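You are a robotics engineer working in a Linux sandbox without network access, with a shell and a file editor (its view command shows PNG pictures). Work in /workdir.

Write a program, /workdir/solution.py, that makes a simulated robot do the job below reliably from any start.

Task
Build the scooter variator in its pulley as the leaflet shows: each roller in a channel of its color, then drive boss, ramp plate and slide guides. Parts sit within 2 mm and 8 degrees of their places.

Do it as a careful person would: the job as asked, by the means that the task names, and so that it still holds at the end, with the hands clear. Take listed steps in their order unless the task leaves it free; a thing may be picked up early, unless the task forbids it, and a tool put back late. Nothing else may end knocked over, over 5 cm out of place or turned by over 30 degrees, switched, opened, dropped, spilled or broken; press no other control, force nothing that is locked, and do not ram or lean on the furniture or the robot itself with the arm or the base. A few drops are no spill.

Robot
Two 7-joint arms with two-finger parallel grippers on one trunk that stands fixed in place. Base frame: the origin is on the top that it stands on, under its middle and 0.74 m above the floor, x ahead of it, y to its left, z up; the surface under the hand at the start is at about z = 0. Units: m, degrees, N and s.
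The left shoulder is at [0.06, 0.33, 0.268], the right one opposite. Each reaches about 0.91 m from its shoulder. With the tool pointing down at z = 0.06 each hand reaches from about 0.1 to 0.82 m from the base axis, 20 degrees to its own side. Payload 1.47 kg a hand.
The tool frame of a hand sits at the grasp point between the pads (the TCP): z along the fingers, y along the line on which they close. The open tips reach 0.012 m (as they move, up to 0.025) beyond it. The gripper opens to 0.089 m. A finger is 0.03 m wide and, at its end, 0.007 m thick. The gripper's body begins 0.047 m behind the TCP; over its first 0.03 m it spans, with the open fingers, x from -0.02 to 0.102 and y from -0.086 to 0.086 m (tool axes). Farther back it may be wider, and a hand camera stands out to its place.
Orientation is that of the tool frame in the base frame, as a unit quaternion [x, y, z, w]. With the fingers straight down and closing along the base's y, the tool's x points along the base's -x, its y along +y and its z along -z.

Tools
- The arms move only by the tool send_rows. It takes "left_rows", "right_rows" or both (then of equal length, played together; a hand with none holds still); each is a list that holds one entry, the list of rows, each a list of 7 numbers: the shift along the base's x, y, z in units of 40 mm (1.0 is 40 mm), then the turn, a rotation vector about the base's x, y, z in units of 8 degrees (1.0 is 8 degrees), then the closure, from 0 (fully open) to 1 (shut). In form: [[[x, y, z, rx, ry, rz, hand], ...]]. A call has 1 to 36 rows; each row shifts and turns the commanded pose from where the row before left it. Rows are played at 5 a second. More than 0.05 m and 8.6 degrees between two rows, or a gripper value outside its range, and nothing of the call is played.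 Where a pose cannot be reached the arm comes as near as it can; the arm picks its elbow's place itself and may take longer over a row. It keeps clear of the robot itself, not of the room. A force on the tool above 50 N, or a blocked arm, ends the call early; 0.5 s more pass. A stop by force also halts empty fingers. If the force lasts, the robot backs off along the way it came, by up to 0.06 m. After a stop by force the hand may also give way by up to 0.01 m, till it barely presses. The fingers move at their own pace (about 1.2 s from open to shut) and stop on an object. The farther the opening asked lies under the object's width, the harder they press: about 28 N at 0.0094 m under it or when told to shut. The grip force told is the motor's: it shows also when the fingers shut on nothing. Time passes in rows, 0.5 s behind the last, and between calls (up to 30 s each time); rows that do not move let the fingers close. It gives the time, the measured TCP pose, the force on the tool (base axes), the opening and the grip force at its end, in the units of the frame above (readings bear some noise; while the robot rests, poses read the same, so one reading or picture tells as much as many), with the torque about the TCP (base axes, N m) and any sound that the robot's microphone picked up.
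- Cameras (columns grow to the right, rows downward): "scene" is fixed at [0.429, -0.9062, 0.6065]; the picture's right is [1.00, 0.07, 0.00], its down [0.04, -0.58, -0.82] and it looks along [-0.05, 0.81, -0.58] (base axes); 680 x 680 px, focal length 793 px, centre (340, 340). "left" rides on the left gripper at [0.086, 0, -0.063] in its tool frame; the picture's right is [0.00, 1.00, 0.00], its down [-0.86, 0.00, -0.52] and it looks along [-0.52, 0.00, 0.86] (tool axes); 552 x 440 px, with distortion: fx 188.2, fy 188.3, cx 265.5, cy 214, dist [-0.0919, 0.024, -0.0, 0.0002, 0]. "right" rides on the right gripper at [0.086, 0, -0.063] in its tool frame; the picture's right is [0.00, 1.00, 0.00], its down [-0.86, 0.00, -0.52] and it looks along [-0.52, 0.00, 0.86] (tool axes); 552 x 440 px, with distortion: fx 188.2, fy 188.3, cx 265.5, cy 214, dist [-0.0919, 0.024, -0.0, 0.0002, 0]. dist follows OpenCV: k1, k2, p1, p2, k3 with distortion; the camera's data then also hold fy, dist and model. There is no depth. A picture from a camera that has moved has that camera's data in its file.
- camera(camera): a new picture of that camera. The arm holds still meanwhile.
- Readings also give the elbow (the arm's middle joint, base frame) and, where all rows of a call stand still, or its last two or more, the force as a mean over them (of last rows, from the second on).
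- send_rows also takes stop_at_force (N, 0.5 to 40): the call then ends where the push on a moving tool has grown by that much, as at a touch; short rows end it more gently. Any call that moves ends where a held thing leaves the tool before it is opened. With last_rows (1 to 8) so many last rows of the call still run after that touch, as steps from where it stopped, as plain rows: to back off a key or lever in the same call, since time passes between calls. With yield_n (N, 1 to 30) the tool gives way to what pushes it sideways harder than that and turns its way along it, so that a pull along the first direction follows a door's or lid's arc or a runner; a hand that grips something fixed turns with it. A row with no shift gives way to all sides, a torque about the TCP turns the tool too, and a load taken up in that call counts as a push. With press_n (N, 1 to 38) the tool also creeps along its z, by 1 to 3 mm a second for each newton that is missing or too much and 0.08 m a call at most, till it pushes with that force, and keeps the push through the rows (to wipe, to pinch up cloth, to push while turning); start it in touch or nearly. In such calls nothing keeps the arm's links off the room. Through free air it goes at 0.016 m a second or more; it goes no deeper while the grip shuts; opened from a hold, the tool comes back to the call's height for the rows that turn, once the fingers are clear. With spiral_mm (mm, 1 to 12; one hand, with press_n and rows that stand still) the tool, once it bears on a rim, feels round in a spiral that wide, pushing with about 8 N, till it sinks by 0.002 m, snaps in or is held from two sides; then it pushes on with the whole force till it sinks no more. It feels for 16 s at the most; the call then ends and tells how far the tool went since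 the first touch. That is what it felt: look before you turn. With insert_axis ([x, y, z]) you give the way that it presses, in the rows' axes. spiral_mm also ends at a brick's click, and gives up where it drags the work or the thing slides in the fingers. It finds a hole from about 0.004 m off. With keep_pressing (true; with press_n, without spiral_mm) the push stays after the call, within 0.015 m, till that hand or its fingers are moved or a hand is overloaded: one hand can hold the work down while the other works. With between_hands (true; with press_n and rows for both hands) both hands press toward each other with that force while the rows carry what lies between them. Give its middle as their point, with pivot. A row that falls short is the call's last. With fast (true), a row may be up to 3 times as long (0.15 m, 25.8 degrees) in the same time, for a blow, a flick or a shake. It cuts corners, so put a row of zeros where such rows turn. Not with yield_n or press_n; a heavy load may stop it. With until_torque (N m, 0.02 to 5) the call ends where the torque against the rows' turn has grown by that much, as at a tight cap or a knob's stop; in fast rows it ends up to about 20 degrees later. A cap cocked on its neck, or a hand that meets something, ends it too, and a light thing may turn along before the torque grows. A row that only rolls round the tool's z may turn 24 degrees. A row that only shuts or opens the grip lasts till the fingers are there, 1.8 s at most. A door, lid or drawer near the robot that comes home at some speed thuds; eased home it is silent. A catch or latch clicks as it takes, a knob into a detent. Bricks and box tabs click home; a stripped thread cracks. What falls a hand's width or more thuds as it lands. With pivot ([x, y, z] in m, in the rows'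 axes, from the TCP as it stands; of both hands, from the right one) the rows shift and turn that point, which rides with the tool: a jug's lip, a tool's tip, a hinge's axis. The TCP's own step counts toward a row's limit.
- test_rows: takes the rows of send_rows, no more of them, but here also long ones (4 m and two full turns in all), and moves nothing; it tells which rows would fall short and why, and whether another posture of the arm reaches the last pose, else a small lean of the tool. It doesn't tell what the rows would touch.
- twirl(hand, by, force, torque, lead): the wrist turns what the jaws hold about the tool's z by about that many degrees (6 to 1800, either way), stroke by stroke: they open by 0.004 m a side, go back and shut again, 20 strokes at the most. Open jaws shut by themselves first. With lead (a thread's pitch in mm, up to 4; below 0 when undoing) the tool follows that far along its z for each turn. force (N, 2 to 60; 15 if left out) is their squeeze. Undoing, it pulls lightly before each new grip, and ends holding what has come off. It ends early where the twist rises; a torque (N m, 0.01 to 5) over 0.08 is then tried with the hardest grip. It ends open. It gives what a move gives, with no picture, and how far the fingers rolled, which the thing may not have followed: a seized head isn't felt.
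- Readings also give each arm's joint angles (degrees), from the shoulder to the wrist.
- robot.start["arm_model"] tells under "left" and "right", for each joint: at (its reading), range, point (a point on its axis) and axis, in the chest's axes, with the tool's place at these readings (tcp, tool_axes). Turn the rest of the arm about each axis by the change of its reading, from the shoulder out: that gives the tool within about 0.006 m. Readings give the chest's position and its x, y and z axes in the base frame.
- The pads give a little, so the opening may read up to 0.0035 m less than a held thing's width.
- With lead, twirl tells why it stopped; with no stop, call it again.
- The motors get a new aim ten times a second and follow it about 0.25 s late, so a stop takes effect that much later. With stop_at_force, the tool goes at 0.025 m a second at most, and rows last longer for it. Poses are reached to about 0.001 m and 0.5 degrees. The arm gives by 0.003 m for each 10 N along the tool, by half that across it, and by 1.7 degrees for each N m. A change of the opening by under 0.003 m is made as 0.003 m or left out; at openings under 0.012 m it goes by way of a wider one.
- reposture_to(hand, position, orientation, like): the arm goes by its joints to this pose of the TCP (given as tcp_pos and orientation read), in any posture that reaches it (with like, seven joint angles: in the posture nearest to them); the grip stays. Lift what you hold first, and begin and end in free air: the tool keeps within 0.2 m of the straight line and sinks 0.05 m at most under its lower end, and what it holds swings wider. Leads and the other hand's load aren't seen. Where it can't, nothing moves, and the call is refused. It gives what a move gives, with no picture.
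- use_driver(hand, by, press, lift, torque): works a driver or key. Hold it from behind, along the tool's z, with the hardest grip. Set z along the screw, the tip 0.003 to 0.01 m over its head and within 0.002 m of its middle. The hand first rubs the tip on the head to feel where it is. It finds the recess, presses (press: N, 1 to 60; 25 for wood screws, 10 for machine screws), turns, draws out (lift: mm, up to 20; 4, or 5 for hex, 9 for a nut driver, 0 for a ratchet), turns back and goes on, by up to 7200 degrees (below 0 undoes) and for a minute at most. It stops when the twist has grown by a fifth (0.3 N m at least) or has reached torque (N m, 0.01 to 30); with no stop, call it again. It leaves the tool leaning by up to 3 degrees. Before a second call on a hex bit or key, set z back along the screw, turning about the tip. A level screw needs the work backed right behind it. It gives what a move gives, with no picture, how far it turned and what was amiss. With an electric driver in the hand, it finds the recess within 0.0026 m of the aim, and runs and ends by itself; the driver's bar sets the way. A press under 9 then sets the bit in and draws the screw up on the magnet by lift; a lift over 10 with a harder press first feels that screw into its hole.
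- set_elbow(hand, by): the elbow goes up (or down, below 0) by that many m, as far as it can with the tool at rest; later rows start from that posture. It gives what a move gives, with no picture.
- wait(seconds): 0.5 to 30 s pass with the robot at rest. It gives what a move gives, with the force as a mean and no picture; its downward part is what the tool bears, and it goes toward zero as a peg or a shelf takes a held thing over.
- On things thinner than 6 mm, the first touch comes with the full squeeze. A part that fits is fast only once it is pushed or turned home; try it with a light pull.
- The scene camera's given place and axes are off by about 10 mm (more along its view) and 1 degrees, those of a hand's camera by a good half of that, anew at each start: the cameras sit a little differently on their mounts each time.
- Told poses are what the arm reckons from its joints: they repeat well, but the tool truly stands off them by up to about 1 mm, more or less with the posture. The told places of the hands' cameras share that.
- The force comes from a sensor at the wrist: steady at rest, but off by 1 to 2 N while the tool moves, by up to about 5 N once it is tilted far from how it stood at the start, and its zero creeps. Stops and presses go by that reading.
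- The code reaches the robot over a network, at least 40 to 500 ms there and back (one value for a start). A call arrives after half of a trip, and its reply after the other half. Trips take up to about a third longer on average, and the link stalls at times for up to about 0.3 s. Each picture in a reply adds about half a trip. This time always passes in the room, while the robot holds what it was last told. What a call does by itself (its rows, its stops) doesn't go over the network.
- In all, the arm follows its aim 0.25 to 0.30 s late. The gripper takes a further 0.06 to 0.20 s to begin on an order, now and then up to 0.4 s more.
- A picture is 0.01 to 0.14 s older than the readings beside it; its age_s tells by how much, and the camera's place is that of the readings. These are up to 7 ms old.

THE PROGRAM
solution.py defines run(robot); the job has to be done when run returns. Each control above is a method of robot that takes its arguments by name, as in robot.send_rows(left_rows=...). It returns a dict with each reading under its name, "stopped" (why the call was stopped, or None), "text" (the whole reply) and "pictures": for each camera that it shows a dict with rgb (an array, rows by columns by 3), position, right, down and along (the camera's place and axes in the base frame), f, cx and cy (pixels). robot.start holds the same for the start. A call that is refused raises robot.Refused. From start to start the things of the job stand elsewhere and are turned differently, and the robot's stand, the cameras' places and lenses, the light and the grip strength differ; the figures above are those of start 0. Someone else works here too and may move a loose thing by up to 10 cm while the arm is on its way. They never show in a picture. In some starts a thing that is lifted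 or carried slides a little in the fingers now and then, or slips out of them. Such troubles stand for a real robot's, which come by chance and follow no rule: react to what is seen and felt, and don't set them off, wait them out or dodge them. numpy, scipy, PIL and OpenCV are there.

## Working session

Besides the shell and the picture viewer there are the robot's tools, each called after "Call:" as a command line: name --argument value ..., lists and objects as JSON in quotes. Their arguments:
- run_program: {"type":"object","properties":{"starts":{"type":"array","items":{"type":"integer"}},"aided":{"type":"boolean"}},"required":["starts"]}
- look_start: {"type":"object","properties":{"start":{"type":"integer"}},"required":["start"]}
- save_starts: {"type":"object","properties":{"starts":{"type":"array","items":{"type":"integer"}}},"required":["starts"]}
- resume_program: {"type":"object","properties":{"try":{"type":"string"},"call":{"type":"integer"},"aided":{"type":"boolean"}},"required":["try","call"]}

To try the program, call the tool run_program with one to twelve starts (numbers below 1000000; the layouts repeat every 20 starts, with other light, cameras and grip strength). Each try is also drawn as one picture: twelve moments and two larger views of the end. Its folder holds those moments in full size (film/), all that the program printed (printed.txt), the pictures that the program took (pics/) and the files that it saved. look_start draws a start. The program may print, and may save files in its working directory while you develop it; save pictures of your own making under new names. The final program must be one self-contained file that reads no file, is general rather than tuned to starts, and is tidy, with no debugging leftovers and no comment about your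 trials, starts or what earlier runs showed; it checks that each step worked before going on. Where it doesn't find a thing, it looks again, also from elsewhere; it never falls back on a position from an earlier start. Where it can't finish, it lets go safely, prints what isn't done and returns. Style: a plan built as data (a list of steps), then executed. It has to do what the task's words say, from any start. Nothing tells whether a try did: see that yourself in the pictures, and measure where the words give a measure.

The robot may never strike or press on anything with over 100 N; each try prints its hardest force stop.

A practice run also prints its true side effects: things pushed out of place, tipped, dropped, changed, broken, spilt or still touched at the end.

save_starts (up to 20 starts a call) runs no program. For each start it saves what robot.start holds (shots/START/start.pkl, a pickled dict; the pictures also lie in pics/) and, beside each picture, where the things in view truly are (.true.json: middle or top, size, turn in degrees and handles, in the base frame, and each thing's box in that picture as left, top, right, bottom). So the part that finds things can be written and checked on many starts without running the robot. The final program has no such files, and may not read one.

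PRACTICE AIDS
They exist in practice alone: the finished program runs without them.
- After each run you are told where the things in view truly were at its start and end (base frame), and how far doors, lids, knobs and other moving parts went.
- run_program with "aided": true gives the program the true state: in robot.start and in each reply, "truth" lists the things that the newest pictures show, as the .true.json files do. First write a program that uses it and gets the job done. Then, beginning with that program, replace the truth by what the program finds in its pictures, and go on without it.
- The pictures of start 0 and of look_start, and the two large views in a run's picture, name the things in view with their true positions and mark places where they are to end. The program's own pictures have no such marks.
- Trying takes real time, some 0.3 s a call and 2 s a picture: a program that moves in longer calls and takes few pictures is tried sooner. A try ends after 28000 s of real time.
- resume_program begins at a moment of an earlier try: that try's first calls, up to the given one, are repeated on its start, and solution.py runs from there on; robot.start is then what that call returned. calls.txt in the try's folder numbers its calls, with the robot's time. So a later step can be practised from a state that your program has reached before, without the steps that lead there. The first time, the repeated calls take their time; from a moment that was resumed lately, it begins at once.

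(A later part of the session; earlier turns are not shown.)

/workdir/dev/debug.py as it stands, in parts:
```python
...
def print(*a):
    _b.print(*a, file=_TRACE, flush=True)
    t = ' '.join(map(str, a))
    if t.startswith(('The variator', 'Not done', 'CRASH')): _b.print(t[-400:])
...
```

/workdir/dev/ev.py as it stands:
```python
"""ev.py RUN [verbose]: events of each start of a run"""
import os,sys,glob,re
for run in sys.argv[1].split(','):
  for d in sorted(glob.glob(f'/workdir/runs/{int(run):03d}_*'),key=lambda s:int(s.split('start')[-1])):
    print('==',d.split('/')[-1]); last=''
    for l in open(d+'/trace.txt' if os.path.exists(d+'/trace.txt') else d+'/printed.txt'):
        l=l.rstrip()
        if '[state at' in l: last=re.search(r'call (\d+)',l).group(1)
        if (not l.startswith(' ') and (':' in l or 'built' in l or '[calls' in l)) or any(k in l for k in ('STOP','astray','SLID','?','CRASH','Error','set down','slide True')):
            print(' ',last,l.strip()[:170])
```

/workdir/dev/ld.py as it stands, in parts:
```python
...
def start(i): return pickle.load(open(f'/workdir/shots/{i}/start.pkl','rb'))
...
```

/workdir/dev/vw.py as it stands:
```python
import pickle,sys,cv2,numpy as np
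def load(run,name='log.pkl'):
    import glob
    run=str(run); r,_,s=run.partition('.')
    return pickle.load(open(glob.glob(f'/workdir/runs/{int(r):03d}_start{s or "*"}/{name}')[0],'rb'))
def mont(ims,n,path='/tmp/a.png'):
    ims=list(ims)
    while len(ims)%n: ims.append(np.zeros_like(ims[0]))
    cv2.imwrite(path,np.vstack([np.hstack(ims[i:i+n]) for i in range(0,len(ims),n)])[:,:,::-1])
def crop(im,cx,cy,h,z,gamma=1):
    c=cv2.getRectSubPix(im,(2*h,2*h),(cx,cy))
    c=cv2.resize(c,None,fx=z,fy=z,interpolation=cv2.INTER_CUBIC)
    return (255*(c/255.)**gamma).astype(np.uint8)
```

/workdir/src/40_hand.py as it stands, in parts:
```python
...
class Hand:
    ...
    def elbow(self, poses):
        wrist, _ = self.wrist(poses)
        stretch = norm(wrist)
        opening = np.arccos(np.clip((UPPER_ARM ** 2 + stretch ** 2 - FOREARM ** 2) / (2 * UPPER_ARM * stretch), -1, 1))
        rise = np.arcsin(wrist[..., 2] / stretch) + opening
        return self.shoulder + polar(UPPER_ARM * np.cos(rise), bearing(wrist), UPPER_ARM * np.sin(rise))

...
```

Call:
run_program --starts '[20,25,27,28,29,35,37,39]' --aided true

```text
start 20: the program ran to its end; ended at 389 s after 2669 calls; force stops 0; side effects: none; picture: runs/038_start20/film.png
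truly, at the start (base frame, m): red roller middle [0.218, 0.021, 0.02], turned -48.0 degrees; yellow roller middle [0.253, -0.018, 0.02], turned -48.0 degrees; red roller middle [0.288, -0.056, 0.02], turned -48.0 degrees; yellow roller middle [0.258, 0.057, 0.02], turned -48.0 degrees; red roller middle [0.293, 0.019, 0.02], turned -48.0 degrees; yellow roller middle [0.328, -0.02, 0.02], turned -48.0 degrees; drive boss middle [0.48, -0.143, 0.025], turned 144.0 degrees; ramp plate middle [0.562, -0.293, 0.01], turned -159.0 degrees; slide guide middle [0.22, -0.14, 0.008], turned 153.0 degrees; slide guide middle [0.261, -0.301, 0.008], turned 139.0 degrees; slide guide middle [0.463, -0.434, 0.008], turned -175.0 degrees; leaflet middle [0.622, -0.009, 0.133], turned -44.0 degrees; variator pulley middle [0.357, -0.209, 0.035], turned -45.0 degrees; roller rest middle [0.273, 0.0, 0.007], turned -48.0 degrees
truly, at the end (base frame, m): red roller middle [0.218, 0.021, 0.02], turned -48.0 degrees; yellow roller middle [0.253, -0.018, 0.02], turned -48.0 degrees; red roller middle [0.288, -0.056, 0.02], turned -48.0 degrees; yellow roller middle [0.258, 0.057, 0.02], turned -48.0 degrees; red roller middle [0.293, 0.019, 0.02], turned -48.0 degrees; yellow roller middle [0.328, -0.02, 0.02], turned -48.0 degrees; drive boss middle [0.48, -0.143, 0.025], turned 144.0 degrees; ramp plate middle [0.562, -0.293, 0.01], turned -159.0 degrees; slide guide middle [0.22, -0.14, 0.008], turned 153.0 degrees; slide guide middle [0.261, -0.301, 0.008], turned 139.0 degrees; slide guide middle [0.463, -0.434, 0.008], turned -175.0 degrees; variator pulley middle [0.357, -0.209, 0.035], turned -45.0 degrees; leaflet middle [0.622, -0.009, 0.133], turned -44.0 degrees
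Not done: red roller at 0 degrees, red roller at 120 degrees, red roller at 240 degrees, yellow roller at 60 degrees, yellow roller at 180 degrees, yellow roller at 300 degrees, drive boss, ramp plate, slide guide at 30 degrees, slide guide at 150 degrees, slide guide at 270 degrees

start 25: the program ran to its end; ended at 857 s after 582 calls; force stops 0; side effects: none; picture: runs/038_start25/film.png
truly, at the start (base frame, m): red roller middle [0.141, -0.056, 0.02], turned -41.0 degrees; yellow roller middle [0.18, -0.091, 0.02], turned -41.0 degrees; red roller middle [0.219, -0.125, 0.02], turned -41.0 degrees; yellow roller middle [0.177, -0.016, 0.02], turned -41.0 degrees; red roller middle [0.216, -0.05, 0.02], turned -41.0 degrees; yellow roller middle [0.254, -0.085, 0.02], turned -41.0 degrees; drive boss middle [0.275, -0.273, 0.025], turned 54.0 degrees; ramp plate middle [0.416, -0.412, 0.01], turned 43.0 degrees; slide guide middle [0.496, -0.246, 0.008], turned -96.0 degrees; slide guide middle [0.247, -0.173, 0.008], turned -42.0 degrees; slide guide middle [0.473, -0.198, 0.008], turned -79.0 degrees; leaflet middle [0.539, -0.024, 0.133], turned -38.0 degrees; variator pulley middle [0.357, -0.209, 0.035], turned -45.0 degrees; roller rest middle [0.198, -0.071, 0.007], turned -41.0 degrees
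truly, at the end (base frame, m): red roller middle [0.329, -0.218, 0.036], turned 16.0 degrees; yellow roller middle [0.336, -0.19, 0.036], turned -44.0 degrees; red roller middle [0.363, -0.181, 0.036], turned -104.0 degrees; yellow roller middle [0.35, -0.237, 0.036], turned -104.0 degrees; red roller middle [0.378, -0.229, 0.036], turned -44.0 degrees; yellow roller middle [0.385, -0.201, 0.036], turned 16.0 degrees; drive boss middle [0.357, -0.209, 0.041], turned 153.0 degrees; ramp plate middle [0.357, -0.209, 0.055], turned 76.0 degrees; slide guide middle [0.401, -0.22, 0.056], turned -14.0 degrees; slide guide middle [0.325, -0.242, 0.056], turned -135.0 degrees; slide guide middle [0.344, -0.165, 0.056], turned 106.0 degrees; variator pulley middle [0.357, -0.209, 0.035], turned -44.0 degrees; leaflet middle [0.539, -0.024, 0.133], turned -38.0 degrees; roller rest middle [0.198, -0.071, 0.007], turned -41.0 degrees
The variator is built.

start 27: the program ran to its end; ended at 809 s after 562 calls; force stops 0; side effects: none; picture: runs/038_start27/film.png
truly, at the start (base frame, m): red roller middle [0.46, 0.454, 0.02], turned -103.0 degrees; yellow roller middle [0.448, 0.403, 0.02], turned -103.0 degrees; red roller middle [0.436, 0.353, 0.02], turned -103.0 degrees; yellow roller middle [0.512, 0.441, 0.02], turned -103.0 degrees; red roller middle [0.5, 0.391, 0.02], turned -103.0 degrees; yellow roller middle [0.488, 0.34, 0.02], turned -103.0 degrees; drive boss middle [0.115, -0.122, 0.025], turned -38.0 degrees; ramp plate middle [0.29, 0.049, 0.01], turned 109.0 degrees; slide guide middle [0.169, -0.053, 0.008], turned 8.0 degrees; slide guide middle [0.165, 0.142, 0.008], turned 131.0 degrees; slide guide middle [0.164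, 0.19, 0.008], turned -104.0 degrees; leaflet middle [0.491, -0.054, 0.133], turned -133.0 degrees; variator pulley middle [0.357, 0.209, 0.035], turned -135.0 degrees; roller rest middle [0.474, 0.396, 0.007], turned -103.0 degrees
truly, at the end (base frame, m): drive boss middle [0.357, 0.209, 0.041], turned 6.0 degrees; ramp plate middle [0.356, 0.208, 0.055], turned 106.0 degrees; slide guide middle [0.324, 0.24, 0.056], turned 136.0 degrees; slide guide middle [0.346, 0.164, 0.056], turned -104.0 degrees; slide guide middle [0.402, 0.221, 0.056], turned 16.0 degrees; variator pulley middle [0.357, 0.208, 0.035], turned -134.0 degrees; roller rest middle [0.474, 0.396, 0.007], turned -103.0 degrees; leaflet middle [0.491, -0.054, 0.133], turned -133.0 degrees; belt cleaner can middle [0.255, -0.467, 0.095], turned -121.0 degrees
The variator is built.

start 28: the program ran to its end; ended at 808 s after 514 calls; force stops 0; side effects: none; picture: runs/038_start28/film.png
truly, at the start (base frame, m): red roller middle [0.432, 0.569, 0.02], turned -114.0 degrees; yellow roller middle [0.411, 0.521, 0.02], turned -114.0 degrees; red roller middle [0.39, 0.474, 0.02], turned -114.0 degrees; yellow roller middle [0.481, 0.547, 0.02], turned -114.0 degrees; red roller middle [0.461, 0.5, 0.02], turned -114.0 degrees; yellow roller middle [0.44, 0.452, 0.02], turned -114.0 degrees; drive boss middle [0.121, -0.037, 0.025], turned 113.0 degrees; ramp plate middle [0.212, 0.133, 0.01], turned -27.0 degrees; slide guide middle [0.11, 0.064, 0.008], turned 84.0 degrees; slide guide middle [0.171, 0.388, 0.008], turned 73.0 degrees; slide guide middle [0.392, 0.13, 0.008], turned -49.0 degrees; leaflet middle [0.509, 0.013, 0.133], turned -135.0 degrees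; roller rest middle [0.436, 0.51, 0.007], turned -114.0 degrees; variator pulley middle [0.357, 0.279, 0.035], turned -135.0 degrees
truly, at the end (base frame, m): red roller middle [0.35, 0.308, 0.036], turned -77.0 degrees; yellow roller middle [0.377, 0.299, 0.036], turned -137.0 degrees; drive boss middle [0.356, 0.28, 0.041], turned -175.0 degrees; ramp plate middle [0.357, 0.28, 0.055], turned -17.0 degrees; slide guide middle [0.343, 0.236, 0.056], turned -106.0 degrees; slide guide middle [0.401, 0.29, 0.056], turned 12.0 degrees; slide guide middle [0.325, 0.313, 0.056], turned 133.0 degrees; variator pulley middle [0.356, 0.279, 0.035], turned -137.0 degrees; roller rest middle [0.436, 0.51, 0.007], turned -114.0 degrees; leaflet middle [0.509, 0.013, 0.133], turned -135.0 degrees; belt cleaner can middle [0.255, -0.396, 0.095], turned -121.0 degrees
The variator is built.

start 29: the program ran to its end; ended at 663 s after 504 calls; force stops 0; side effects: none; picture: runs/038_start29/film.png
truly, at the start (base frame, m): red roller middle [0.429, 0.445, 0.02], turned -126.0 degrees; yellow roller middle [0.398, 0.403, 0.02], turned -126.0 degrees; red roller middle [0.368, 0.361, 0.02], turned -126.0 degrees; yellow roller middle [0.472, 0.413, 0.02], turned -126.0 degrees; red roller middle [0.442, 0.371, 0.02], turned -126.0 degrees; yellow roller middle [0.411, 0.329, 0.02], turned -126.0 degrees; drive boss middle [0.56, 0.19, 0.025], turned -136.0 degrees; ramp plate middle [0.202, 0.057, 0.01], turned 17.0 degrees; slide guide middle [0.474, 0.138, 0.008], turned 32.0 degrees; slide guide middle [0.065, 0.119, 0.008], turned 97.0 degrees; slide guide middle [0.321, -0.002, 0.008], turned -58.0 degrees; roller rest middle [0.42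, 0.386, 0.007], turned -126.0 degrees; leaflet middle [0.636, 0.021, 0.133], turned -146.0 degrees; variator pulley middle [0.357, 0.209, 0.035], turned -135.0 degrees
truly, at the end (base frame, m): drive boss middle [0.356, 0.208, 0.041], turned -151.0 degrees; ramp plate middle [0.356, 0.208, 0.055], turned 105.0 degrees; slide guide middle [0.344, 0.163, 0.056], turned -103.0 degrees; slide guide middle [0.401, 0.22, 0.056], turned 15.0 degrees; slide guide middle [0.324, 0.241, 0.056], turned 135.0 degrees; variator pulley middle [0.357, 0.208, 0.035], turned -135.0 degrees; roller rest middle [0.42, 0.386, 0.007], turned -126.0 degrees; leaflet middle [0.636, 0.021, 0.133], turned -146.0 degrees
The variator is built.

start 35: the program ran to its end; ended at 733 s after 501 calls; force stops 0; side effects: none; picture: runs/038_start35/film.png
truly, at the start (base frame, m): red roller middle [0.284, 0.355, 0.02], turned -61.0 degrees; yellow roller middle [0.31, 0.309, 0.02], turned -61.0 degrees; red roller middle [0.335, 0.264, 0.02], turned -61.0 degrees; yellow roller middle [0.331, 0.381, 0.02], turned -61.0 degrees; red roller middle [0.357, 0.336, 0.02], turned -61.0 degrees; yellow roller middle [0.382, 0.291, 0.02], turned -61.0 degrees; drive boss middle [0.149, -0.189, 0.025], turned -147.0 degrees; ramp plate middle [0.278, -0.037, 0.01], turned 109.0 degrees; slide guide middle [0.237, -0.145, 0.008], turned 89.0 degrees; slide guide middle [0.177, 0.032, 0.008], turned -179.0 degrees; slide guide middle [0.28, -0.149, 0.008], turned 108.0 degrees; leaflet middle [0.577, 0.093, 0.133], turned -90.0 degrees; roller rest middle [0.334, 0.322, 0.007], turned -61.0 degrees; variator pulley middle [0.255, 0.15, 0.035], turned -90.0 degrees
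truly, at the end (base frame, m): drive boss middle [0.255, 0.151, 0.041], turned -115.0 degrees; ramp plate middle [0.255, 0.15, 0.055], turned 151.0 degrees; slide guide middle [0.278, 0.191, 0.056], turned 63.0 degrees; slide guide middle [0.279, 0.111, 0.056], turned -59.0 degrees; slide guide middle [0.21, 0.15, 0.056], turned -179.0 degrees; variator pulley middle [0.255, 0.151, 0.035], turned -89.0 degrees; roller rest middle [0.333, 0.322, 0.007], turned -61.0 degrees; leaflet middle [0.577, 0.093, 0.133], turned -90.0 degrees
The variator is built.

start 37: the program ran to its end; ended at 111 s after 544 calls; force stops 0; side effects: none; picture: runs/038_start37/film.png
truly, at the start (base frame, m): red roller middle [0.305, 0.338, 0.02], turned -103.0 degrees; yellow roller middle [0.294, 0.287, 0.02], turned -103.0 degrees; red roller middle [0.283, 0.237, 0.02], turned -103.0 degrees; yellow roller middle [0.358, 0.326, 0.02], turned -103.0 degrees; red roller middle [0.347, 0.276, 0.02], turned -103.0 degrees; yellow roller middle [0.335, 0.225, 0.02], turned -103.0 degrees; drive boss middle [0.108, -0.015, 0.025], turned -167.0 degrees; ramp plate middle [0.325, -0.235, 0.01], turned 173.0 degrees; slide guide middle [0.358, 0.128, 0.008], turned -71.0 degrees; slide guide middle [0.247, -0.086, 0.008], turned -92.0 degrees; slide guide middle [0.372, -0.14, 0.008], turned -138.0 degrees; leaflet middle [0.526, 0.033, 0.133], turned -92.0 degrees; roller rest middle [0.32, 0.281, 0.007], turned -103.0 degrees
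truly, at the end (base frame, m): red roller middle [0.305, 0.338, 0.02], turned -103.0 degrees; yellow roller middle [0.294, 0.287, 0.02], turned -103.0 degrees; red roller middle [0.283, 0.237, 0.02], turned -103.0 degrees; yellow roller middle [0.358, 0.326, 0.02], turned -103.0 degrees; red roller middle [0.347, 0.276, 0.02], turned -103.0 degrees; yellow roller middle [0.335, 0.225, 0.02], turned -103.0 degrees; drive boss middle [0.108, -0.015, 0.025], turned -167.0 degrees; ramp plate middle [0.325, -0.235, 0.01], turned 173.0 degrees; slide guide middle [0.358, 0.128, 0.008], turned -71.0 degrees; slide guide middle [0.247, -0.086, 0.008], turned -92.0 degrees; slide guide middle [0.372, -0.14, 0.008], turned -138.0 degrees; leaflet middle [0.526, 0.033, 0.133], turned -92.0 degrees; roller rest middle [0.32, 0.281, 0.007], turned -103.0 degrees
Not done: red roller at 0 degrees, red roller at 120 degrees, red roller at 240 degrees, yellow roller at 60 degrees, yellow roller at 180 degrees, yellow roller at 300 degrees, drive boss, ramp plate, slide guide at 30 degrees, slide guide at 150 degrees, slide guide at 270 degrees

start 39: the program ran to its end; ended at 1028 s after 711 calls; force stops 0; side effects: none; picture: runs/038_start39/film.png
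truly, at the start (base frame, m): red roller middle [0.552, 0.34, 0.02], turned -159.0 degrees; yellow roller middle [0.503, 0.322, 0.02], turned -159.0 degrees; red roller middle [0.455, 0.303, 0.02], turned -159.0 degrees; yellow roller middle [0.571, 0.29, 0.02], turned -159.0 degrees; red roller middle [0.523, 0.271, 0.02], turned -159.0 degrees; yellow roller middle [0.474, 0.253, 0.02], turned -159.0 degrees; drive boss middle [0.243, -0.056, 0.025], turned 83.0 degrees; ramp plate middle [0.248, 0.099, 0.01], turned 37.0 degrees; slide guide middle [0.044, 0.11, 0.008], turned 164.0 degrees; slide guide middle [0.422, 0.11, 0.008], turned 81.0 degrees; slide guide middle [0.148, -0.014, 0.008], turned 168.0 degrees; leaflet middle [0.64, 0.069, 0.133], turned -136.0 degrees; variator pulley middle [0.357, 0.209, 0.035], turned -135.0 degrees; roller rest middle [0.512, 0.296, 0.007], turned -159.0 degrees
truly, at the end (base frame, m): drive boss middle [0.358, 0.209, 0.041], turned 123.0 degrees; ramp plate middle [0.357, 0.209, 0.055], turned 101.0 degrees; slide guide middle [0.403, 0.218, 0.056], turned 12.0 degrees; slide guide middle [0.327, 0.243, 0.056], turned 131.0 degrees; slide guide middle [0.343, 0.165, 0.056], turned -109.0 degrees; variator pulley middle [0.358, 0.209, 0.035], turned -138.0 degrees; roller rest middle [0.513, 0.296, 0.007], turned -159.0 degrees; leaflet middle [0.64, 0.069, 0.133], turned -136.0 degrees
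The variator is built.
```

```bash
cd /workdir; python3 dev/ev.py 38 | cut -c1-200 | awk '{k=$0; sub(/^ *[0-9]* /,"",k); if (k!=p) print; p=k}' | head -120; head -30 runs/038_start20/trace.txt | cut -c1-330; head -30 runs/038_start37/trace.txt | cut -c1-330
```

```text
== 038_start20
  0 red roller at 0 degrees: the pulley's marks are not seen
  226 red roller at 120 degrees: the pulley's marks are not seen
  448 red roller at 240 degrees: the pulley's marks are not seen
  670 red roller at 0 degrees: the pulley's marks are not seen
  892 red roller at 120 degrees: the pulley's marks are not seen
  1114 red roller at 240 degrees: the pulley's marks are not seen
  1336 red roller at 0 degrees: the pulley's marks are not seen
  1558 red roller at 120 degrees: the pulley's marks are not seen
  1780 red roller at 240 degrees: the pulley's marks are not seen
  2002 red roller at 0 degrees: the pulley's marks are not seen
  2224 red roller at 120 degrees: the pulley's marks are not seen
  2446 red roller at 240 degrees: the pulley's marks are not seen
  2594 Giving up: the red roller at 0 degrees has failed 12 times
  2594 Not done: red roller at 0 degrees, red roller at 120 degrees, red roller at 240 degrees, yellow roller at 60 degrees, yellow roller at 180 degrees, yellow roller at 300 d
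  2594 [calls 2669]
== 038_start25
  53 red roller at 120 degrees: the red roller has moved
  105 set down [  0.213   0.084   0.033 240.      0.   ] [-0.1  0.6  0. ]
  253 [call 273 STOP] stopped in row 5 (right hand): the held thing left the tool; the commanded pose is now the measured one
  253 drive boss: the drive boss slipped out of the fingers
  284 set down [  0.175   0.065   0.031 330.     54.   ] [ 0.7 -0.4 -0.4]
  337 set down [ 0.239  0.041  0.027 90.    54.   ] [ 0.8 -0.2  0.3]
  525 slide True, again
  525 The variator is built.
  525 [calls 582]
== 038_start27
  115 [pic 23 seat_straight] held [-1.4 -0.5  2.8] tilt 90 SLID
  206 boss? 0.052238803 0.64552236
  390 set down [  0.173   0.106   0.032  30.    -24.   ] [0.5 0.2 0.2]
  419 [call 438 STOP] stopped in row 5 (left hand): the held thing left the tool; the commanded pose is now the measured one
  419 slide guide at 270 degrees: the slide guide slipped out of the fingers
  462 [call 483 STOP] stopped in row 15 (left hand): the held thing left the tool; the commanded pose is now the measured one
  462 slide guide at 270 degrees: the slide guide slipped out of the fingers
  509 The variator is built.
  509 [calls 562]
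== 038_start28
  147 [pic 28 seat_straight] held [-0.9  0.6  2. ] tilt 90 SLID
  147 roller? [0.52 1.   0.  ]
  207 roller? [0.55 1.   0.  ]
  207 boss? 0.014814815 0.42962962
  306 slide True, again
  434 set down [  0.268   0.473   0.035 300.    -24.   ] [0.3 0.2 0. ]
  461 The variator is built.
  461 [calls 514]
== 038_start29
  0 [call 42 STOP] stopped in row 4 (left hand): the held thing left the tool; the commanded pose is now the measured one
  0 red roller at 0 degrees: the red roller slipped out of the fingers
  235 boss? 0.0625 0.66796875
  441 The variator is built.
  441 [calls 504]
== 038_start35
  156 yellow roller at 180 degrees: the yellow roller does not go in
  156 set down [ 0.36   0.02   0.036 30.     0.   ] [ 0.1  0.2 -0.3]
  261 drive boss: the drive boss has moved
  444 The variator is built.
  444 [calls 501]
== 038_start37
  4 red roller at 0 degrees: the right hand finds no way
  49 red roller at 120 degrees: the right hand finds no way
  94 red roller at 240 degrees: the right hand finds no way
  139 red roller at 0 degrees: the right hand finds no way
  184 red roller at 120 degrees: the right hand finds no way
  229 red roller at 240 degrees: the right hand finds no way
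  274 red roller at 0 degrees: the right hand finds no way
  319 red roller at 120 degrees: the right hand finds no way
  364 red roller at 240 degrees: the right hand finds no way
  409 red roller at 0 degrees: the right hand finds no way
  454 red roller at 120 degrees: the right hand finds no way
  499 red roller at 240 degrees: the right hand finds no way
  529 Giving up: the red roller at 0 degrees has failed 12 times
  529 Not done: red roller at 0 degrees, red roller at 120 degrees, red roller at 240 degrees, yellow roller at 60 degrees, yellow roller at 180 degrees, yellow roller at 300 d
  529 [calls 544]
== 038_start39
  144 [call 162 STOP] stopped in row 8 (left hand): the held thing left the tool; the commanded pose is now the measured one
  144 yellow roller at 180 degrees: the yellow roller slipped out of the fingers
  200 [call 220 STOP] stopped in row 15 (left hand): the held thing left the tool; the commanded pose is now the measured one
  200 yellow roller at 300 degrees: the yellow roller slipped out of the fingers
  263 boss? 0.09615385 0.78846157
  326 slide guide at 30 degrees: the slide guide has moved
  412 [call 441 STOP] stopped in row 14 (left hand): the held thing left the tool; the commanded pose is now the measured one
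  412 slide guide at 150 degrees: the slide guide slipped out of the fingers
  504 slide guide at 270 degrees: the left hand finds no way
  513 slide guide at 270 degrees: the right hand finds no way
  539 slide guide at 270 degrees: the left hand finds no way
  558 set down [  0.154   0.113   0.029 240.      0.   ] [ 0.1  0.4 -0.1]
  658 The variator is built.
  658 [calls 711]
  first look [  0.625  -0.008 -44.8  ] 2.68 [ 0.358 -0.21   0.   ] 3.88
red roller at 0 degrees
    [state at call 0, cpu 1]
    [unreach] right [ 0.398 -0.21   0.115 99.546  0.   ] 5 right hand would fall short: row 3, 4, 5 (row 3: joint 2, 7 at its end (1 is at the shoulder); short by 0.004 m and 2.0 degrees; another posture of the arm reaches the last pose)
    [unreach] right [ 0.393 -0.23   0.115 96.732  0.   ] 5 right hand would fall short: row 3, 4, 5 (row 3: joint 2, 7 at its end (1 is at the shoulder); short by 0.003 m and 1.0 degrees; another posture of the arm reaches the last pose)
    [unreach] right [  0.393  -0.19    0.115 102.825   0.   ] 5 right hand would fall short: row 3, 4, 5 (row 3: joint 2, 7 at its end (1 is at the shoulder); short by 0.005 m and 2.0 degrees; another posture of the arm reaches the last pose)
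    [unreach] right [  0.358  -0.17    0.115 108.232   0.   ] 5 right hand would fall short: row 3, 4, 5 (row 3: joint 2, 7 at its end (1 is at the shoulder); short by 0.003 m and 1.0 degrees; another posture of the arm reaches the last pose)
    [unreach] right [ 0.358 -0.25   0.115 95.027  0.   ] 5 right hand would fall short: row 4, 5 (row 4: joint 2, 7 at its end (1 is at the shoulder); short by 0.052 m and 24.0 degrees; another posture of the arm reaches the last pose)
    [unreach] right [ 0.338 -0.245  0.115 97.069  0.   ] 5 right hand would fall short: row 4, 5 (row 4: joint 2, 7 at its end (1 is at the shoulder); short by 0.053 m and 24.0 degrees; another posture of the arm reaches the last pose)
    [unreach] right [  0.338  -0.175   0.115 109.086   0.   ] 5 right hand would fall short: row 4, 5 (row 4: joint 2, 7 at its end (1 is at the shoulder); short by 0.064 m and 27.0 degrees; another posture of the arm reaches the last pose)
    [unreach] right [  0.378  -0.21    0.115 100.674   0.   ] 5 right hand would fall short: row 4, 5 (row 4: joint 2, 7 at its end (1 is at the shoulder); short by 0.06 m and 26.0 degrees; another posture of the arm reaches the last pose)
    [unreach] right [  0.368  -0.193   0.115 104.03    0.   ] 5 right hand would fall short: row 4, 5 (row 4: joint 2, 7 at its end (1 is at the shoulder); short by 0.062 m and 27.0 degrees; another posture of the arm reaches the last pose)
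    [unreach] right [ 0.368 -0.227  0.115 98.437  0.   ] 5 right hand would fall short: row 4, 5 (row 4: joint 2, 7 at its end (1 is at the shoulder); short by 0.056 m and 25.0 degrees; another posture of the arm reaches the last pose)
    [unreach] right [  0.318  -0.21    0.115 104.944   0.   ] 5 right hand would fall short: row 4, 5 (row 4: joint 2, 7 at its end (1 is at the shoulder); short by 0.057 m and 25.0 degrees; another posture of the arm reaches the last pose)
    [unreach] right [ 0.348 -0.227  0.115 99.622  0.   ] 5 right hand would fall short: row 4, 5 (row 4: joint 2, 7 at its end (1 is at the shoulder); short by 0.055 m and 24.0 degrees; another posture of the arm reaches the last pose)
    [unreach] right [  0.348  -0.193   0.115 105.492   0.   ] 5 right hand would fall short: row 4, 5 (row 4: joint 2, 7 at its end (1 is at the shoulder); short by 0.061 m and 27.0 degrees; another posture of the arm reaches the last pose)
    [unreach] right [  0.338  -0.21    0.115 103.348   0.   ] 5 right hand would fall short: row 4, 5 (row 4: joint 2, 7 at its end (1 is at the shoulder); short by 0.058 m and 26.0 degrees; another posture of the arm reaches the last pose)
    [unreach] right [  0.326  -0.186   0.145 158.38    0.   ] 5 right hand would fall short: row 3, 4, 5 (row 3: joint 2, 7 at its end (1 is at the shoulder); short by 0.054 m and 37.0 degrees; another posture of the arm reaches the last pose)
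    [unreach] right [  0.342  -0.173   0.145 159.058   0.   ] 5 right hand would fall short: row 3, 4, 5 (row 3: joint 2, 7 at its end (1 is at the shoulder); short by 0.056 m and 38.0 degrees; another posture of the arm reaches the last pose)
    [unreach] right [  0.318  -0.206   0.145 155.684   0.   ] 5 right hand would fall short: row 3, 4, 5 (row 3: joint 2, 7 at its end (1 is at the shoulder); short by 0.051 m and 36.0 degrees; another posture of the arm reaches the last pose)
    [unreach] right [  0.362  -0.17    0.145 157.868   0.   ] 5 right hand would fall short: row 3, 4, 5 (row 3: joint 2, 7 at its end (1 is at the shoulder); short by 0.056 m and 38.0 degrees; another posture of the arm reaches the last pose)
    [unreach] right [  0.321  -0.226   0.145 151.64    0.   ] 5 right hand would fall short: row 3, 4, 5 (row 3: joint 2, 7 at its end (1 is at the shoulder); short by 0.048 m and 35.0 degrees; another posture of the arm reaches the last pose)
    [unreach] right [  0.334  -0.242   0.145 147.707   0.   ] 5 right hand would fall short: row 3, 4, 5 (row 3: joint 2, 7 at its end (1 is at the shoulder); short by 0.045 m and 34.0 degrees; another posture of the arm reaches the last pose)
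    [unreach] right [  0.382  -0.178   0.145 155.356   0.   ] 5 right hand would fall short: row 3, 4, 5 (row 3: joint 2, 7 at its end (1 is at the shoulder); short by 0.055 m and 37.0 degrees; another posture of the arm reaches the last pose)
    [unreach] right [  0.395  -0.194   0.145 152.163   0.   ] 5 right hand would fall short: row 3, 4, 5 (row 3: joint 2, 7 at its end (1 is at the shoulder); short by 0.053 m and 37.0 degrees; another posture of the arm reaches the last pose)
    [unreach] right [  0.354  -0.25    0.145 145.271   0.   ] 5 right hand would fall short: row 3, 4, 5 (row 3: joint 2, 7 at its end (1 is at the shoulder); short by 0.044 m and 34.0 degrees; another posture of the arm reaches the last pose)
    [unreach] right [  0.342  -0.198   0.145 155.057   0.   ] 5 right hand would fall short: row 3, 4, 5 (row 3: joint 2, 7 at its end (1 is at the shoulder); short by 0.051 m and 36.0 degrees; another posture of the arm reaches the last pose)
    [unreach] right [  0.374  -0.247   0.145 144.872   0.   ] 5 right hand would fall short: row 3, 4, 5 (row 3: joint 2, 7 at its end (1 is at the shoulder); short by 0.044 m and 34.0 degrees; another posture of the arm reaches the last pose)
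    [unreach] right [  0.398  -0.214   0.145 148.926   0.   ] 5 right hand would fall short: row 3, 4, 5 (row 3: joint 2, 7 at its end (1 is at the shoulder); short by 0.05 m and 36.0 degrees; another posture of the arm reaches the last pose)
    [unreach] right [  0.34   -0.218   0.145 151.797   0.   ] 5 right hand would fall short: row 3, 4, 5 (row 3: joint 2, 7 at its end (1 is at the shoulder); short by 0.048 m and 35.0 degrees; another posture of the arm reaches the last pose)
  first look [  0.52    0.033 -93.2  ] 3.03 [0.232 0.132 0.   ] 1.74
    [pic 0 look_round]
    [pic 1 look_round]
  first look [  0.52    0.031 -93.2  ] 2.9 [0.184 0.108 0.   ] 3.59
red roller at 0 degrees
    [state at call 4, cpu 2]
    [unreach] right [-0.14  -0.676  0.36  15.    -0.   ] 8 right hand would fall short: row 2, 3, 4, 5, 6, 7, 8 (row 2: joint 7 at its end (1 is at the shoulder); short by 0.022 m and 0.0 degrees; another posture of the arm reaches the last pose)
    [unreach] right [ -0.14   -0.676   0.36  105.      0.   ] 8 right hand would fall short: row 2, 3, 4, 5, 6, 7, 8 (row 2: joint 7 at its end (1 is at the shoulder); short by 0.193 m and 12.0 degrees; another posture of the arm reaches the last pose)
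    [unreach] right [-0.044 -0.716  0.36  30.    -0.   ] 7 right hand would fall short: row 2, 3, 4, 5, 6, 7 (row 2: joint 7 at its end (1 is at the shoulder); short by 0.065 m and 0.0 degrees; another posture of the arm reaches the last pose)
    [unreach] right [-0.065 -0.547  0.458 15.    -0.   ] 8 right hand would fall short: row 2, 3, 4, 5, 6, 7, 8 (row 2: joint 7 at its end (1 is at the shoulder); short by 0.009 m and 0.0 degrees; another posture of the arm reaches the last pose)
    [unreach] right [ -0.044  -0.716   0.36  120.      0.   ] 7 right hand would fall short: row 1, 2, 3, 4, 5, 6, 7 (row 1: joint 7 at its end (1 is at the shoulder); short by 0.026 m and 2.0 degrees; another posture of the arm reaches the last pose)
    [unreach] right [ 0.06 -0.73  0.36 45.   -0.  ] 6 right hand would fall short: row 2, 3, 4, 5, 6 (row 2: joint 7 at its end (1 is at the shoulder); short by 0.123 m and 2.0 degrees; another posture of the arm reaches the last pose)
    [unreach] right [ -0.065  -0.547   0.458 105.      0.   ] 8 right hand would fall short: row 1, 2, 3, 4, 5, 6, 7, 8 (row 1: joint 7 at its end (1 is at the shoulder); short by 0.012 m and 1.0 degrees; another posture of the arm reaches the last pose)
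    [unreach] right [-0.005 -0.571  0.458 30.    -0.   ] 7 right hand would fall short: row 2, 3, 4, 5, 6, 7 (row 2: joint 7 at its end (1 is at the shoulder); short by 0.042 m and 0.0 degrees; another posture of the arm reaches the last pose)
    [unreach] right [  0.06  -0.73   0.36 135.     0.  ] 6 right hand would fall short: row 1, 2, 3, 4, 5, 6 (row 1: joint 7 at its end (1 is at the shoulder); short by 0.056 m and 6.0 degrees; another posture of the arm reaches the last pose)
    [unreach] right [ 0.164 -0.716  0.36  60.    -0.   ] 6 right hand would fall short: row 2, 3, 4, 5, 6 (row 2: joint 7 at its end (1 is at the shoulder); short by 0.114 m and 4.0 degrees; another posture of the arm reaches the last pose)
    [unreach] right [ -0.005  -0.571   0.458 120.      0.   ] 7 right hand would fall short: row 1, 2, 3, 4, 5, 6, 7 (row 1: joint 7 at its end (1 is at the shoulder); short by 0.036 m and 4.0 degrees; another posture of the arm reaches the last pose)
    [unreach] right [ 0.06  -0.58   0.458 45.    -0.   ] 6 right hand would fall short: row 2, 3, 4, 5, 6 (row 2: the arm would meet the robot's body; short by 0.085 m and 2.0 degrees; another posture of the arm reaches the last pose)
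    [unreach] right [  0.164  -0.716   0.36  150.      0.   ] 6 right hand would fall short: row 1, 2, 3, 4, 5, 6 (row 1: joint 7 at its end (1 is at the shoulder); short by 0.049 m and 7.0 degrees; another posture of the arm reaches the last pose)
    [unreach] right [ 0.26  -0.676  0.36  75.    -0.   ] 5 right hand would fall short: row 2, 3, 4, 5 (row 2: joint 7 at its end (1 is at the shoulder); short by 0.18 m and 9.0 degrees; another posture of the arm reaches the last pose)
    [unreach] right [  0.06   -0.58    0.458 135.      0.   ] 6 right hand would fall short: row 1, 2, 3, 4, 5, 6 (row 1: joint 7 at its end (1 is at the shoulder); short by 0.061 m and 8.0 degrees; another posture of the arm reaches the last pose)
red roller at 0 degrees: the right hand finds no way
red roller at 0 degrees
    [state at call 19, cpu 2]
    [unreach] right [-0.14  -0.676  0.36  15.    -0.   ] 8 right hand would fall short: row 2, 3, 4, 5, 6, 7, 8 (row 2: joint 7 at its end (1 is at the shoulder); short by 0.022 m and 0.0 degrees; another posture of the arm reaches the last pose)
    [unreach] right [ -0.14   -0.676   0.36  105.      0.   ] 8 right hand would fall short: row 2, 3, 4, 5, 6, 7, 8 (row 2: joint 7 at its end (1 is at the shoulder); short by 0.193 m and 12.0 degrees; another posture of the arm reaches the last pose)
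    [unreach] right [-0.044 -0.716  0.36  30.    -0.   ] 7 right hand would fall short: row 2, 3, 4, 5, 6, 7 (row 2: joint 7 at its end (1 is at the shoulder); short by 0.065 m and 0.0 degrees; another posture of the arm reaches the last pose)
    [unreach] right [-0.065 -0.547  0.458 15.    -0.   ] 8 right hand would fall short: row 2, 3, 4, 5, 6, 7, 8 (row 2: joint 7 at its end (1 is at the shoulder); short by 0.009 m and 0.0 degrees; another posture of the arm reaches the last pose)
    [unreach] right [ -0.044  -0.716   0.36  120.      0.   ] 7 right hand would fall short: row 1, 2, 3, 4, 5, 6, 7 (row 1: joint 7 at its end (1 is at the shoulder); short by 0.026 m and 2.0 degrees; another posture of the arm reaches the last pose)
    [unreach] right [ 0.06 -0.73  0.36 45.   -0.  ] 6 right hand would fall short: row 2, 3, 4, 5, 6 (row 2: joint 7 at its end (1 is at the shoulder); short by 0.123 m and 2.0 degrees; another posture of the arm reaches the last pose)
```

```bash
cd /workdir; cat dev/elb.py; python3 - <<'E'
import pickle,numpy as np
np.set_printoptions(suppress=True,linewidth=200,precision=3)
for r in ('038_start20','038_start37','038_start25','038_start35'):
    E=pickle.load(open(f'runs/{r}/elbow.pkl','rb'))
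    print(r)
    for e in E[:14]: print(e[0],e[1],e[2],e[3],e[5])
E
python3 - <<'E'
import pickle,numpy as np
np.set_printoptions(suppress=True,linewidth=200,precision=3)
for i in range(20):
    s=pickle.load(open(f'/workdir/shots/{i}/start.pkl','rb'))
    print(i,s['left_tcp_pos'],s['left_joint angles'],s['right_tcp_pos'],s['right_joint angles'])
for k in ('left','right'):
    m=s['arm_model'][k]; print(k,m)
E
```

```text
import sys; sys.path.insert(0,'/workdir/dev')
from vw import *
np.set_printoptions(suppress=True,linewidth=200)
for c,side,p,e,m,j in load(sys.argv[1],'elbow.pkl'):
    if len(sys.argv)<3 or side==sys.argv[2]: print(c,side[0],p[:3].round(2),int(p[3]),e.round(2),'err',int(np.linalg.norm(e-m)*1000),j.round().astype(int))
038_start20
0 left [ 0.462 -0.034  0.259  0.    -0.115] [0.164 0.27  0.541] [  18.9   14.2   26.5   95.7   -6.7   71.6 -133.2]
0 right [ 0.386 -0.341  0.306  0.115  0.   ] [ 0.031 -0.554  0.461] [  72.7  -56.   -47.3  128.7  -37.7   95.1 -142.6]
2 left [ 0.474  0.105  0.312 62.262  0.059] [0.097 0.307 0.563] [ 11.1  -1.9  17.1 105.1   0.7  76.6 -89.6]
3 left [ 0.474  0.105  0.312 62.262  0.059] [0.097 0.307 0.563] [ 11.1  -1.8  17.2 105.1   0.6  76.6 -89.7]
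4 left [  0.446   0.227   0.36  119.998   0.214] [0.032 0.321 0.564] [  1.9 -15.4  10.9 110.9   3.1  84.1 -47.8]
2669 right [ 0.386 -0.341  0.306  0.115  0.   ] [ 0.031 -0.554  0.461] [  72.7  -56.   -47.3  128.7  -37.7   95.1 -142.6]
038_start37
0 left [ 0.411  0.467  0.31  -0.115  0.   ] [0.027 0.281 0.56 ] [-41.5 -20.9  16.9 123.2   6.1  76.9 152.9]
0 right [ 0.496 -0.028  0.346 -0.115  0.   ] [ 0.158 -0.283  0.545] [  14.3   11.8   23.7   84.    -4.8   85.2 -142. ]
1 left [ 0.412  0.467  0.31  40.133 -0.029] [0.087 0.191 0.53 ] [-84.9 -34.1  48.7 122.   25.3  82.8 175.1]
3 right [ 0.496 -0.027  0.346 39.77   0.039] [ 0.184 -0.313  0.538] [ -12.9   18.2   58.6   83.7  -15.5   86.8 -174.5]
038_start25
0 left [ 0.388 -0.049  0.317  0.     0.   ] [0.11  0.274 0.556] [  45.6    4.4    3.7   97.    -0.3   78.6 -130.7]
0 right [ 0.355 -0.473  0.262  0.114  0.114] [ 0.025 -0.204  0.535] [-62.8 -34.4  30.1 137.9  17.2  73.6 137.7]
2 left [ 0.409  0.089  0.365 44.156  0.149] [0.061 0.332 0.566] [  37.1  -10.1   -2.3  105.4   -0.2   84.7 -101. ]
3 left [ 0.38   0.228  0.415 91.459 -0.164] [-0.006  0.367  0.556] [ 25.5 -24.8  -5.4 109.9  -2.4  94.9 -68.2]
4 left [  0.31    0.329   0.458 135.078   0.106] [-0.071  0.363  0.533] [ 11.6 -37.1  -6.  110.5  -3.7 106.4 -39.1]
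6 right [ 0.402 -0.348  0.191 49.542  0.312] [ 0.01  -0.236  0.546] [-44.2 -28.2  38.2 144.4  19.5  60.1 111.1]
7 right [ 0.402 -0.348  0.191 49.438  0.256] [-0.    -0.301  0.558] [-16.2 -22.8  12.5 145.2   5.4  57.3 122.9]
8 right [ 0.399 -0.209  0.115 99.494 -0.101] [ 0.052 -0.311  0.565] [ -1.  -11.1  20.7 148.6   6.   42.3  95.4]
9 right [ 0.399 -0.209  0.115 99.494 -0.101] [ 0.058 -0.329  0.566] [ 18.2 -10.5   1.4 148.6   0.5  42.1  99.6]
12 right [  0.324  -0.184   0.145 158.909   0.204] [-0.015 -0.374  0.553] [ 29.7 -27.2  -0.8 157.2  -0.5  49.7  50.5]
15 right [   0.369   -0.246    0.114 -164.826   -0.129] [ 0.025 -0.365  0.562] [ 29.7 -19.  -15.1 156.1  -7.3  42.7   5.6]
16 right [   0.369   -0.246    0.115 -164.826   -0.242] [ 0.021 -0.35   0.562] [ 20.2 -18.5  -5.3 156.1  -2.6  42.5   2. ]
19 right [   0.369   -0.17     0.145 -102.591   -0.072] [ 0.035 -0.355  0.564] [ 34.3 -16.8  -6.9 148.8  -2.8  47.9 -47.8]
22 right [  0.324  -0.231   0.115 -59.49    0.156] [-0.008 -0.398  0.55 ] [ 36.  -28.4 -17.  162.8 -11.1  45.1 -91.7]
038_start35
0 left [ 0.353  0.301  0.324  0.229 -0.   ] [0.018 0.542 0.473] [  70.   -54.1  -39.1  130.7  -30.9   95.4 -138.4]
0 right [ 0.463 -0.019  0.355  0.     0.   ] [ 0.131 -0.283  0.553] [  25.     6.6   13.8   88.5   -1.6   85.1 -141.1]
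2 right [  0.535  -0.265   0.355 -50.158  -0.007] [ 0.113 -0.323  0.561] [   8.9    0.2   -1.2   95.7    0.1   83.9 -122.1]
3 right [   0.485   -0.504    0.356 -100.139    0.118] [ 0.092 -0.348  0.563] [  -6.1   -3.3  -15.5   99.3   -0.9   84.4 -101.4]
4 right [  0.485  -0.503   0.356 -99.978  -0.042] [ 0.093 -0.344  0.563] [ -22.6   -3.2    0.4   99.3    0.    84.4 -102.1]
5 right [   0.332   -0.684    0.358 -148.896    0.252] [ 0.067 -0.352  0.565] [-36.6  -6.3 -14.9 102.3  -1.3  83.7 -82.4]
6 right [  0.073  -0.743   0.358 154.346   0.249] [ 0.02  -0.321  0.563] [-53.2 -14.8 -30.  108.7  -7.3  84.1 -56. ]
7 right [  0.073  -0.743   0.358 154.457   0.137] [ 0.053 -0.318  0.565] [-81.3 -12.6  -6.1 108.9  -1.3  83.5 -61.5]
8 right [ -0.14   -0.677   0.36  105.114   0.161] [ 0.048 -0.296  0.563] [-97.7 -15.8 -18.8 110.6  -4.9  84.3 -40.5]
9 right [ -0.14   -0.677   0.36  105.115   0.182] [ 0.065 -0.305  0.565] [-113.4  -14.9   -5.6  110.7   -1.3   84.1  -43.8]
11 left [ 0.29   0.145  0.115 40.857  0.147] [0.059 0.442 0.544] [ 73.1 -29.4 -36.7 160.  -23.5  46.8 -82.5]
12 left [ 0.29   0.145  0.115 40.857  0.215] [0.01  0.384 0.557] [ 43.7 -24.3  -5.2 160.7  -2.8  43.7 -98.2]
15 left [ 0.219  0.166  0.145 84.085 -0.017] [-0.086  0.44   0.503] [ 39.1 -48.    7.4 169.    6.2  58.6 -55. ]
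18 left [  0.265   0.104   0.115 132.204  -0.373] [-0.011  0.345  0.557] [ 27.3 -23.1  21.4 158.4  12.3  44.3  -9.5]
0 [0.463, -0.0017, 0.3484] [28.5, 9.2, 12.3, 86.2, -2.0, 84.8, -139.1] [0.4014, -0.4004, 0.3026] [-54.2, -31.7, 33.3, 128.6, 17.1, 79.2, 151.6]
1 [0.382, 0.5143, 0.3123] [-52.2, -22.4, 18.5, 123.9, 7.1, 77.5, 143.4] [0.4627, 0.0161, 0.2662] [30.6, 10.8, 11.2, 97.6, -2.2, 71.9, -137.7]
2 [0.0682, 0.7302, 0.3649] [-83.3, -14.7, -4.6, 109.7, -1.2, 85.1, 92.3] [0.4621, 0.0259, 0.3499] [33.1, 12.6, 10.0, 81.5, -2.2, 86.1, -137.0]
3 [0.372, 0.4997, 0.3254] [-50.6, -25.5, 17.5, 124.2, 7.6, 80.4, 143.9] [0.4972, 0.028, 0.2864] [28.1, 17.9, 13.7, 85.0, -4.3, 77.6, -137.9]
4 [0.3525, 0.3846, 0.3393] [-36.5, -37.7, 17.9, 129.8, 10.8, 86.6, 157.2] [0.3861, 0.0628, 0.3319] [45.9, 6.4, 4.7, 92.3, -0.5, 81.4, -129.3]
5 [0.4619, -0.031, 0.2557] [28.8, 13.0, 14.8, 96.6, -3.5, 70.8, -135.6] [0.387, -0.51, 0.2991] [-63.2, -23.8, 28.6, 125.3, 11.5, 76.2, 140.6]
6 [0.3189, 0.4285, 0.3655] [-41.8, -39.9, 13.3, 127.5, 8.5, 91.6, 148.7] [0.3913, 0.0286, 0.3269] [42.4, 1.7, 5.0, 98.6, -0.2, 79.6, -132.5]
7 [0.3976, 0.503, 0.2808] [-51.0, -20.6, 20.7, 127.4, 7.5, 72.1, 146.1] [0.3889, 0.0406, 0.3517] [42.0, 3.6, 6.6, 92.4, -0.4, 84.0, -131.4]
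8 [0.4077, 0.5147, 0.3037] [-49.9, -17.6, 18.9, 121.4, 5.9, 75.4, 146.7] [0.3855, 0.0701, 0.3313] [46.6, 7.3, 4.6, 91.2, -0.6, 81.4, -128.7]
9 [0.3804, 0.5155, 0.2959] [-60.8, -23.8, 25.6, 126.5, 10.4, 75.4, 140.3] [0.4625, 0.0072, 0.3089] [30.7, 9.2, 10.2, 92.6, -1.7, 78.4, -138.9]
10 [0.4004, 0.5005, 0.2756] [-59.4, -21.6, 28.3, 127.8, 10.6, 71.7, 143.9] [0.3874, 0.0573, 0.3544] [45.7, 6.1, 4.5, 88.9, -0.5, 85.0, -129.8]
11 [0.1868, 0.7098, 0.3345] [-69.7, -15.3, -1.7, 115.3, -0.5, 80.0, 108.7] [0.3869, 0.0596, 0.3534] [45.8, 6.4, 4.6, 88.7, -0.5, 85.0, -129.6]
12 [0.4234, 0.4811, 0.268] [-74.3, -23.6, 44.7, 126.2, 17.3, 71.8, 142.3] [0.46, 0.0504, 0.2565] [39.3, 15.0, 4.9, 93.3, -1.3, 71.7, -135.5]
13 [0.3892, -0.0452, 0.3308] [42.7, 3.9, 6.3, 95.4, -0.4, 80.6, -130.9] [0.3296, -0.4668, 0.3648] [-54.9, -36.0, 18.7, 124.3, 10.9, 90.3, 140.5]
14 [0.3727, 0.5321, 0.2978] [-62.7, -23.3, 24.9, 125.9, 9.9, 75.5, 137.9] [0.3891, 0.0436, 0.3376] [44.0, 3.9, 4.8, 94.4, -0.3, 81.8, -131.1]
15 [0.4082, 0.3451, 0.2622] [-56.8, -36.8, 43.7, 134.1, 25.3, 75.7, 154.0] [0.3906, -0.0286, 0.2938] [80.3, -7.6, -35.7, 112.7, -4.6, 73.5, -133.9]
16 [0.3879, -0.0548, 0.2817] [46.6, 5.3, 3.1, 101.7, -0.3, 73.0, -130.2] [0.3355, -0.5076, 0.3647] [-55.9, -30.1, 16.6, 121.1, 8.3, 88.1, 138.3]
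17 [0.3301, 0.3245, 0.3541] [57.3, -52.4, -31.6, 128.8, -24.8, 98.3, -147.1] [0.4628, -0.0084, 0.2767] [22.0, 7.6, 17.8, 100.2, -2.6, 72.5, -139.4]
18 [0.3716, 0.5051, 0.3639] [-46.3, -23.8, 13.0, 117.1, 5.3, 86.1, 145.4] [0.3844, 0.0737, 0.3339] [47.9, 7.9, 3.7, 90.0, -0.5, 82.1, -128.4]
19 [0.4235, 0.481, 0.3035] [-61.8, -20.4, 33.4, 121.3, 11.4, 76.3, 147.2] [0.4628, -0.0074, 0.3593] [26.4, 8.3, 13.7, 85.6, -2.0, 86.3, -139.9]
left {'at': [-61.79, -20.41, 33.38, 121.25, 11.39, 76.27, 147.17], 'range': [[-175.0, 175.0], [-116.0, 118.0], [-175.0, 175.0], [-3.0, 181.0], [-175.0, 175.0], [-95.0, 178.0], [-175.0, 175.0]], 'point': [[0.06, 0.33, 0.0], [0.06, 0.33, 0.0], [0.0117, 0.24, 0.2746], [0.0566, 0.2625, 0.2899], [0.3596, 0.4398, 0.2824], [0.3596, 0.4398, 0.2824], [0.4234, 0.4811, 0.1854]], 'axis': [[0.0, 0.0, -1.0], [-0.8812, 0.4727, 0.0], [0.1648, 0.3073, -0.9372], [-0.4922, 0.8491, 0.1918], [-0.8162, -0.5267, 0.2373], [-0.5422, 0.8402, 0.0], [-0.0001, 0.0, 1.0]], 'slides': [False, False, False, False, False, False, False], 'tcp': [0.4235, 0.4811, 0.0357], 'tool_axes': [[-1.0, -0.0002, -0.0001], [-0.0002, 1.0, 0.0], [0.0001, 0.0, -1.0]]}
right {'at': [26.43, 8.29, 13.66, 85.6, -1.96, 86.31, -139.92], 'range': [[-175.0, 175.0], [-116.0, 118.0], [-175.0, 175.0], [-3.0, 181.0], [-175.0, 175.0], [-95.0, 178.0], [-175.0, 175.0]], 'point': [[0.06, -0.33, 0.0], [0.06, -0.33, 0.0], [0.0978, -0.3112, 0.29], [0.1375, -0.2776, 0.2826], [0.4046, -0.0564, 0.3381], [0.4046, -0.0564, 0.3381], [0.4628, -0.0075, 0.2411]], 'axis': [[0.0, 0.0, 1.0], [-0.4451, 0.8955, 0.0], [0.1291, 0.0642, 0.9896], [-0.6417, 0.7662, 0.034], [0.7637, 0.6424, -0.0638], [-0.6437, 0.7652, 0.0], [0.0004, 0.0003, -1.0]], 'slides': [False, False, False, False, False, False, False], 'tcp': [0.4628, -0.0074, 0.0913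], 'tool_axes': [[-1.0, 0.0001, -0.0004], [0.0001, 1.0, 0.0003], [0.0004, 0.0003, -1.0]]}
```

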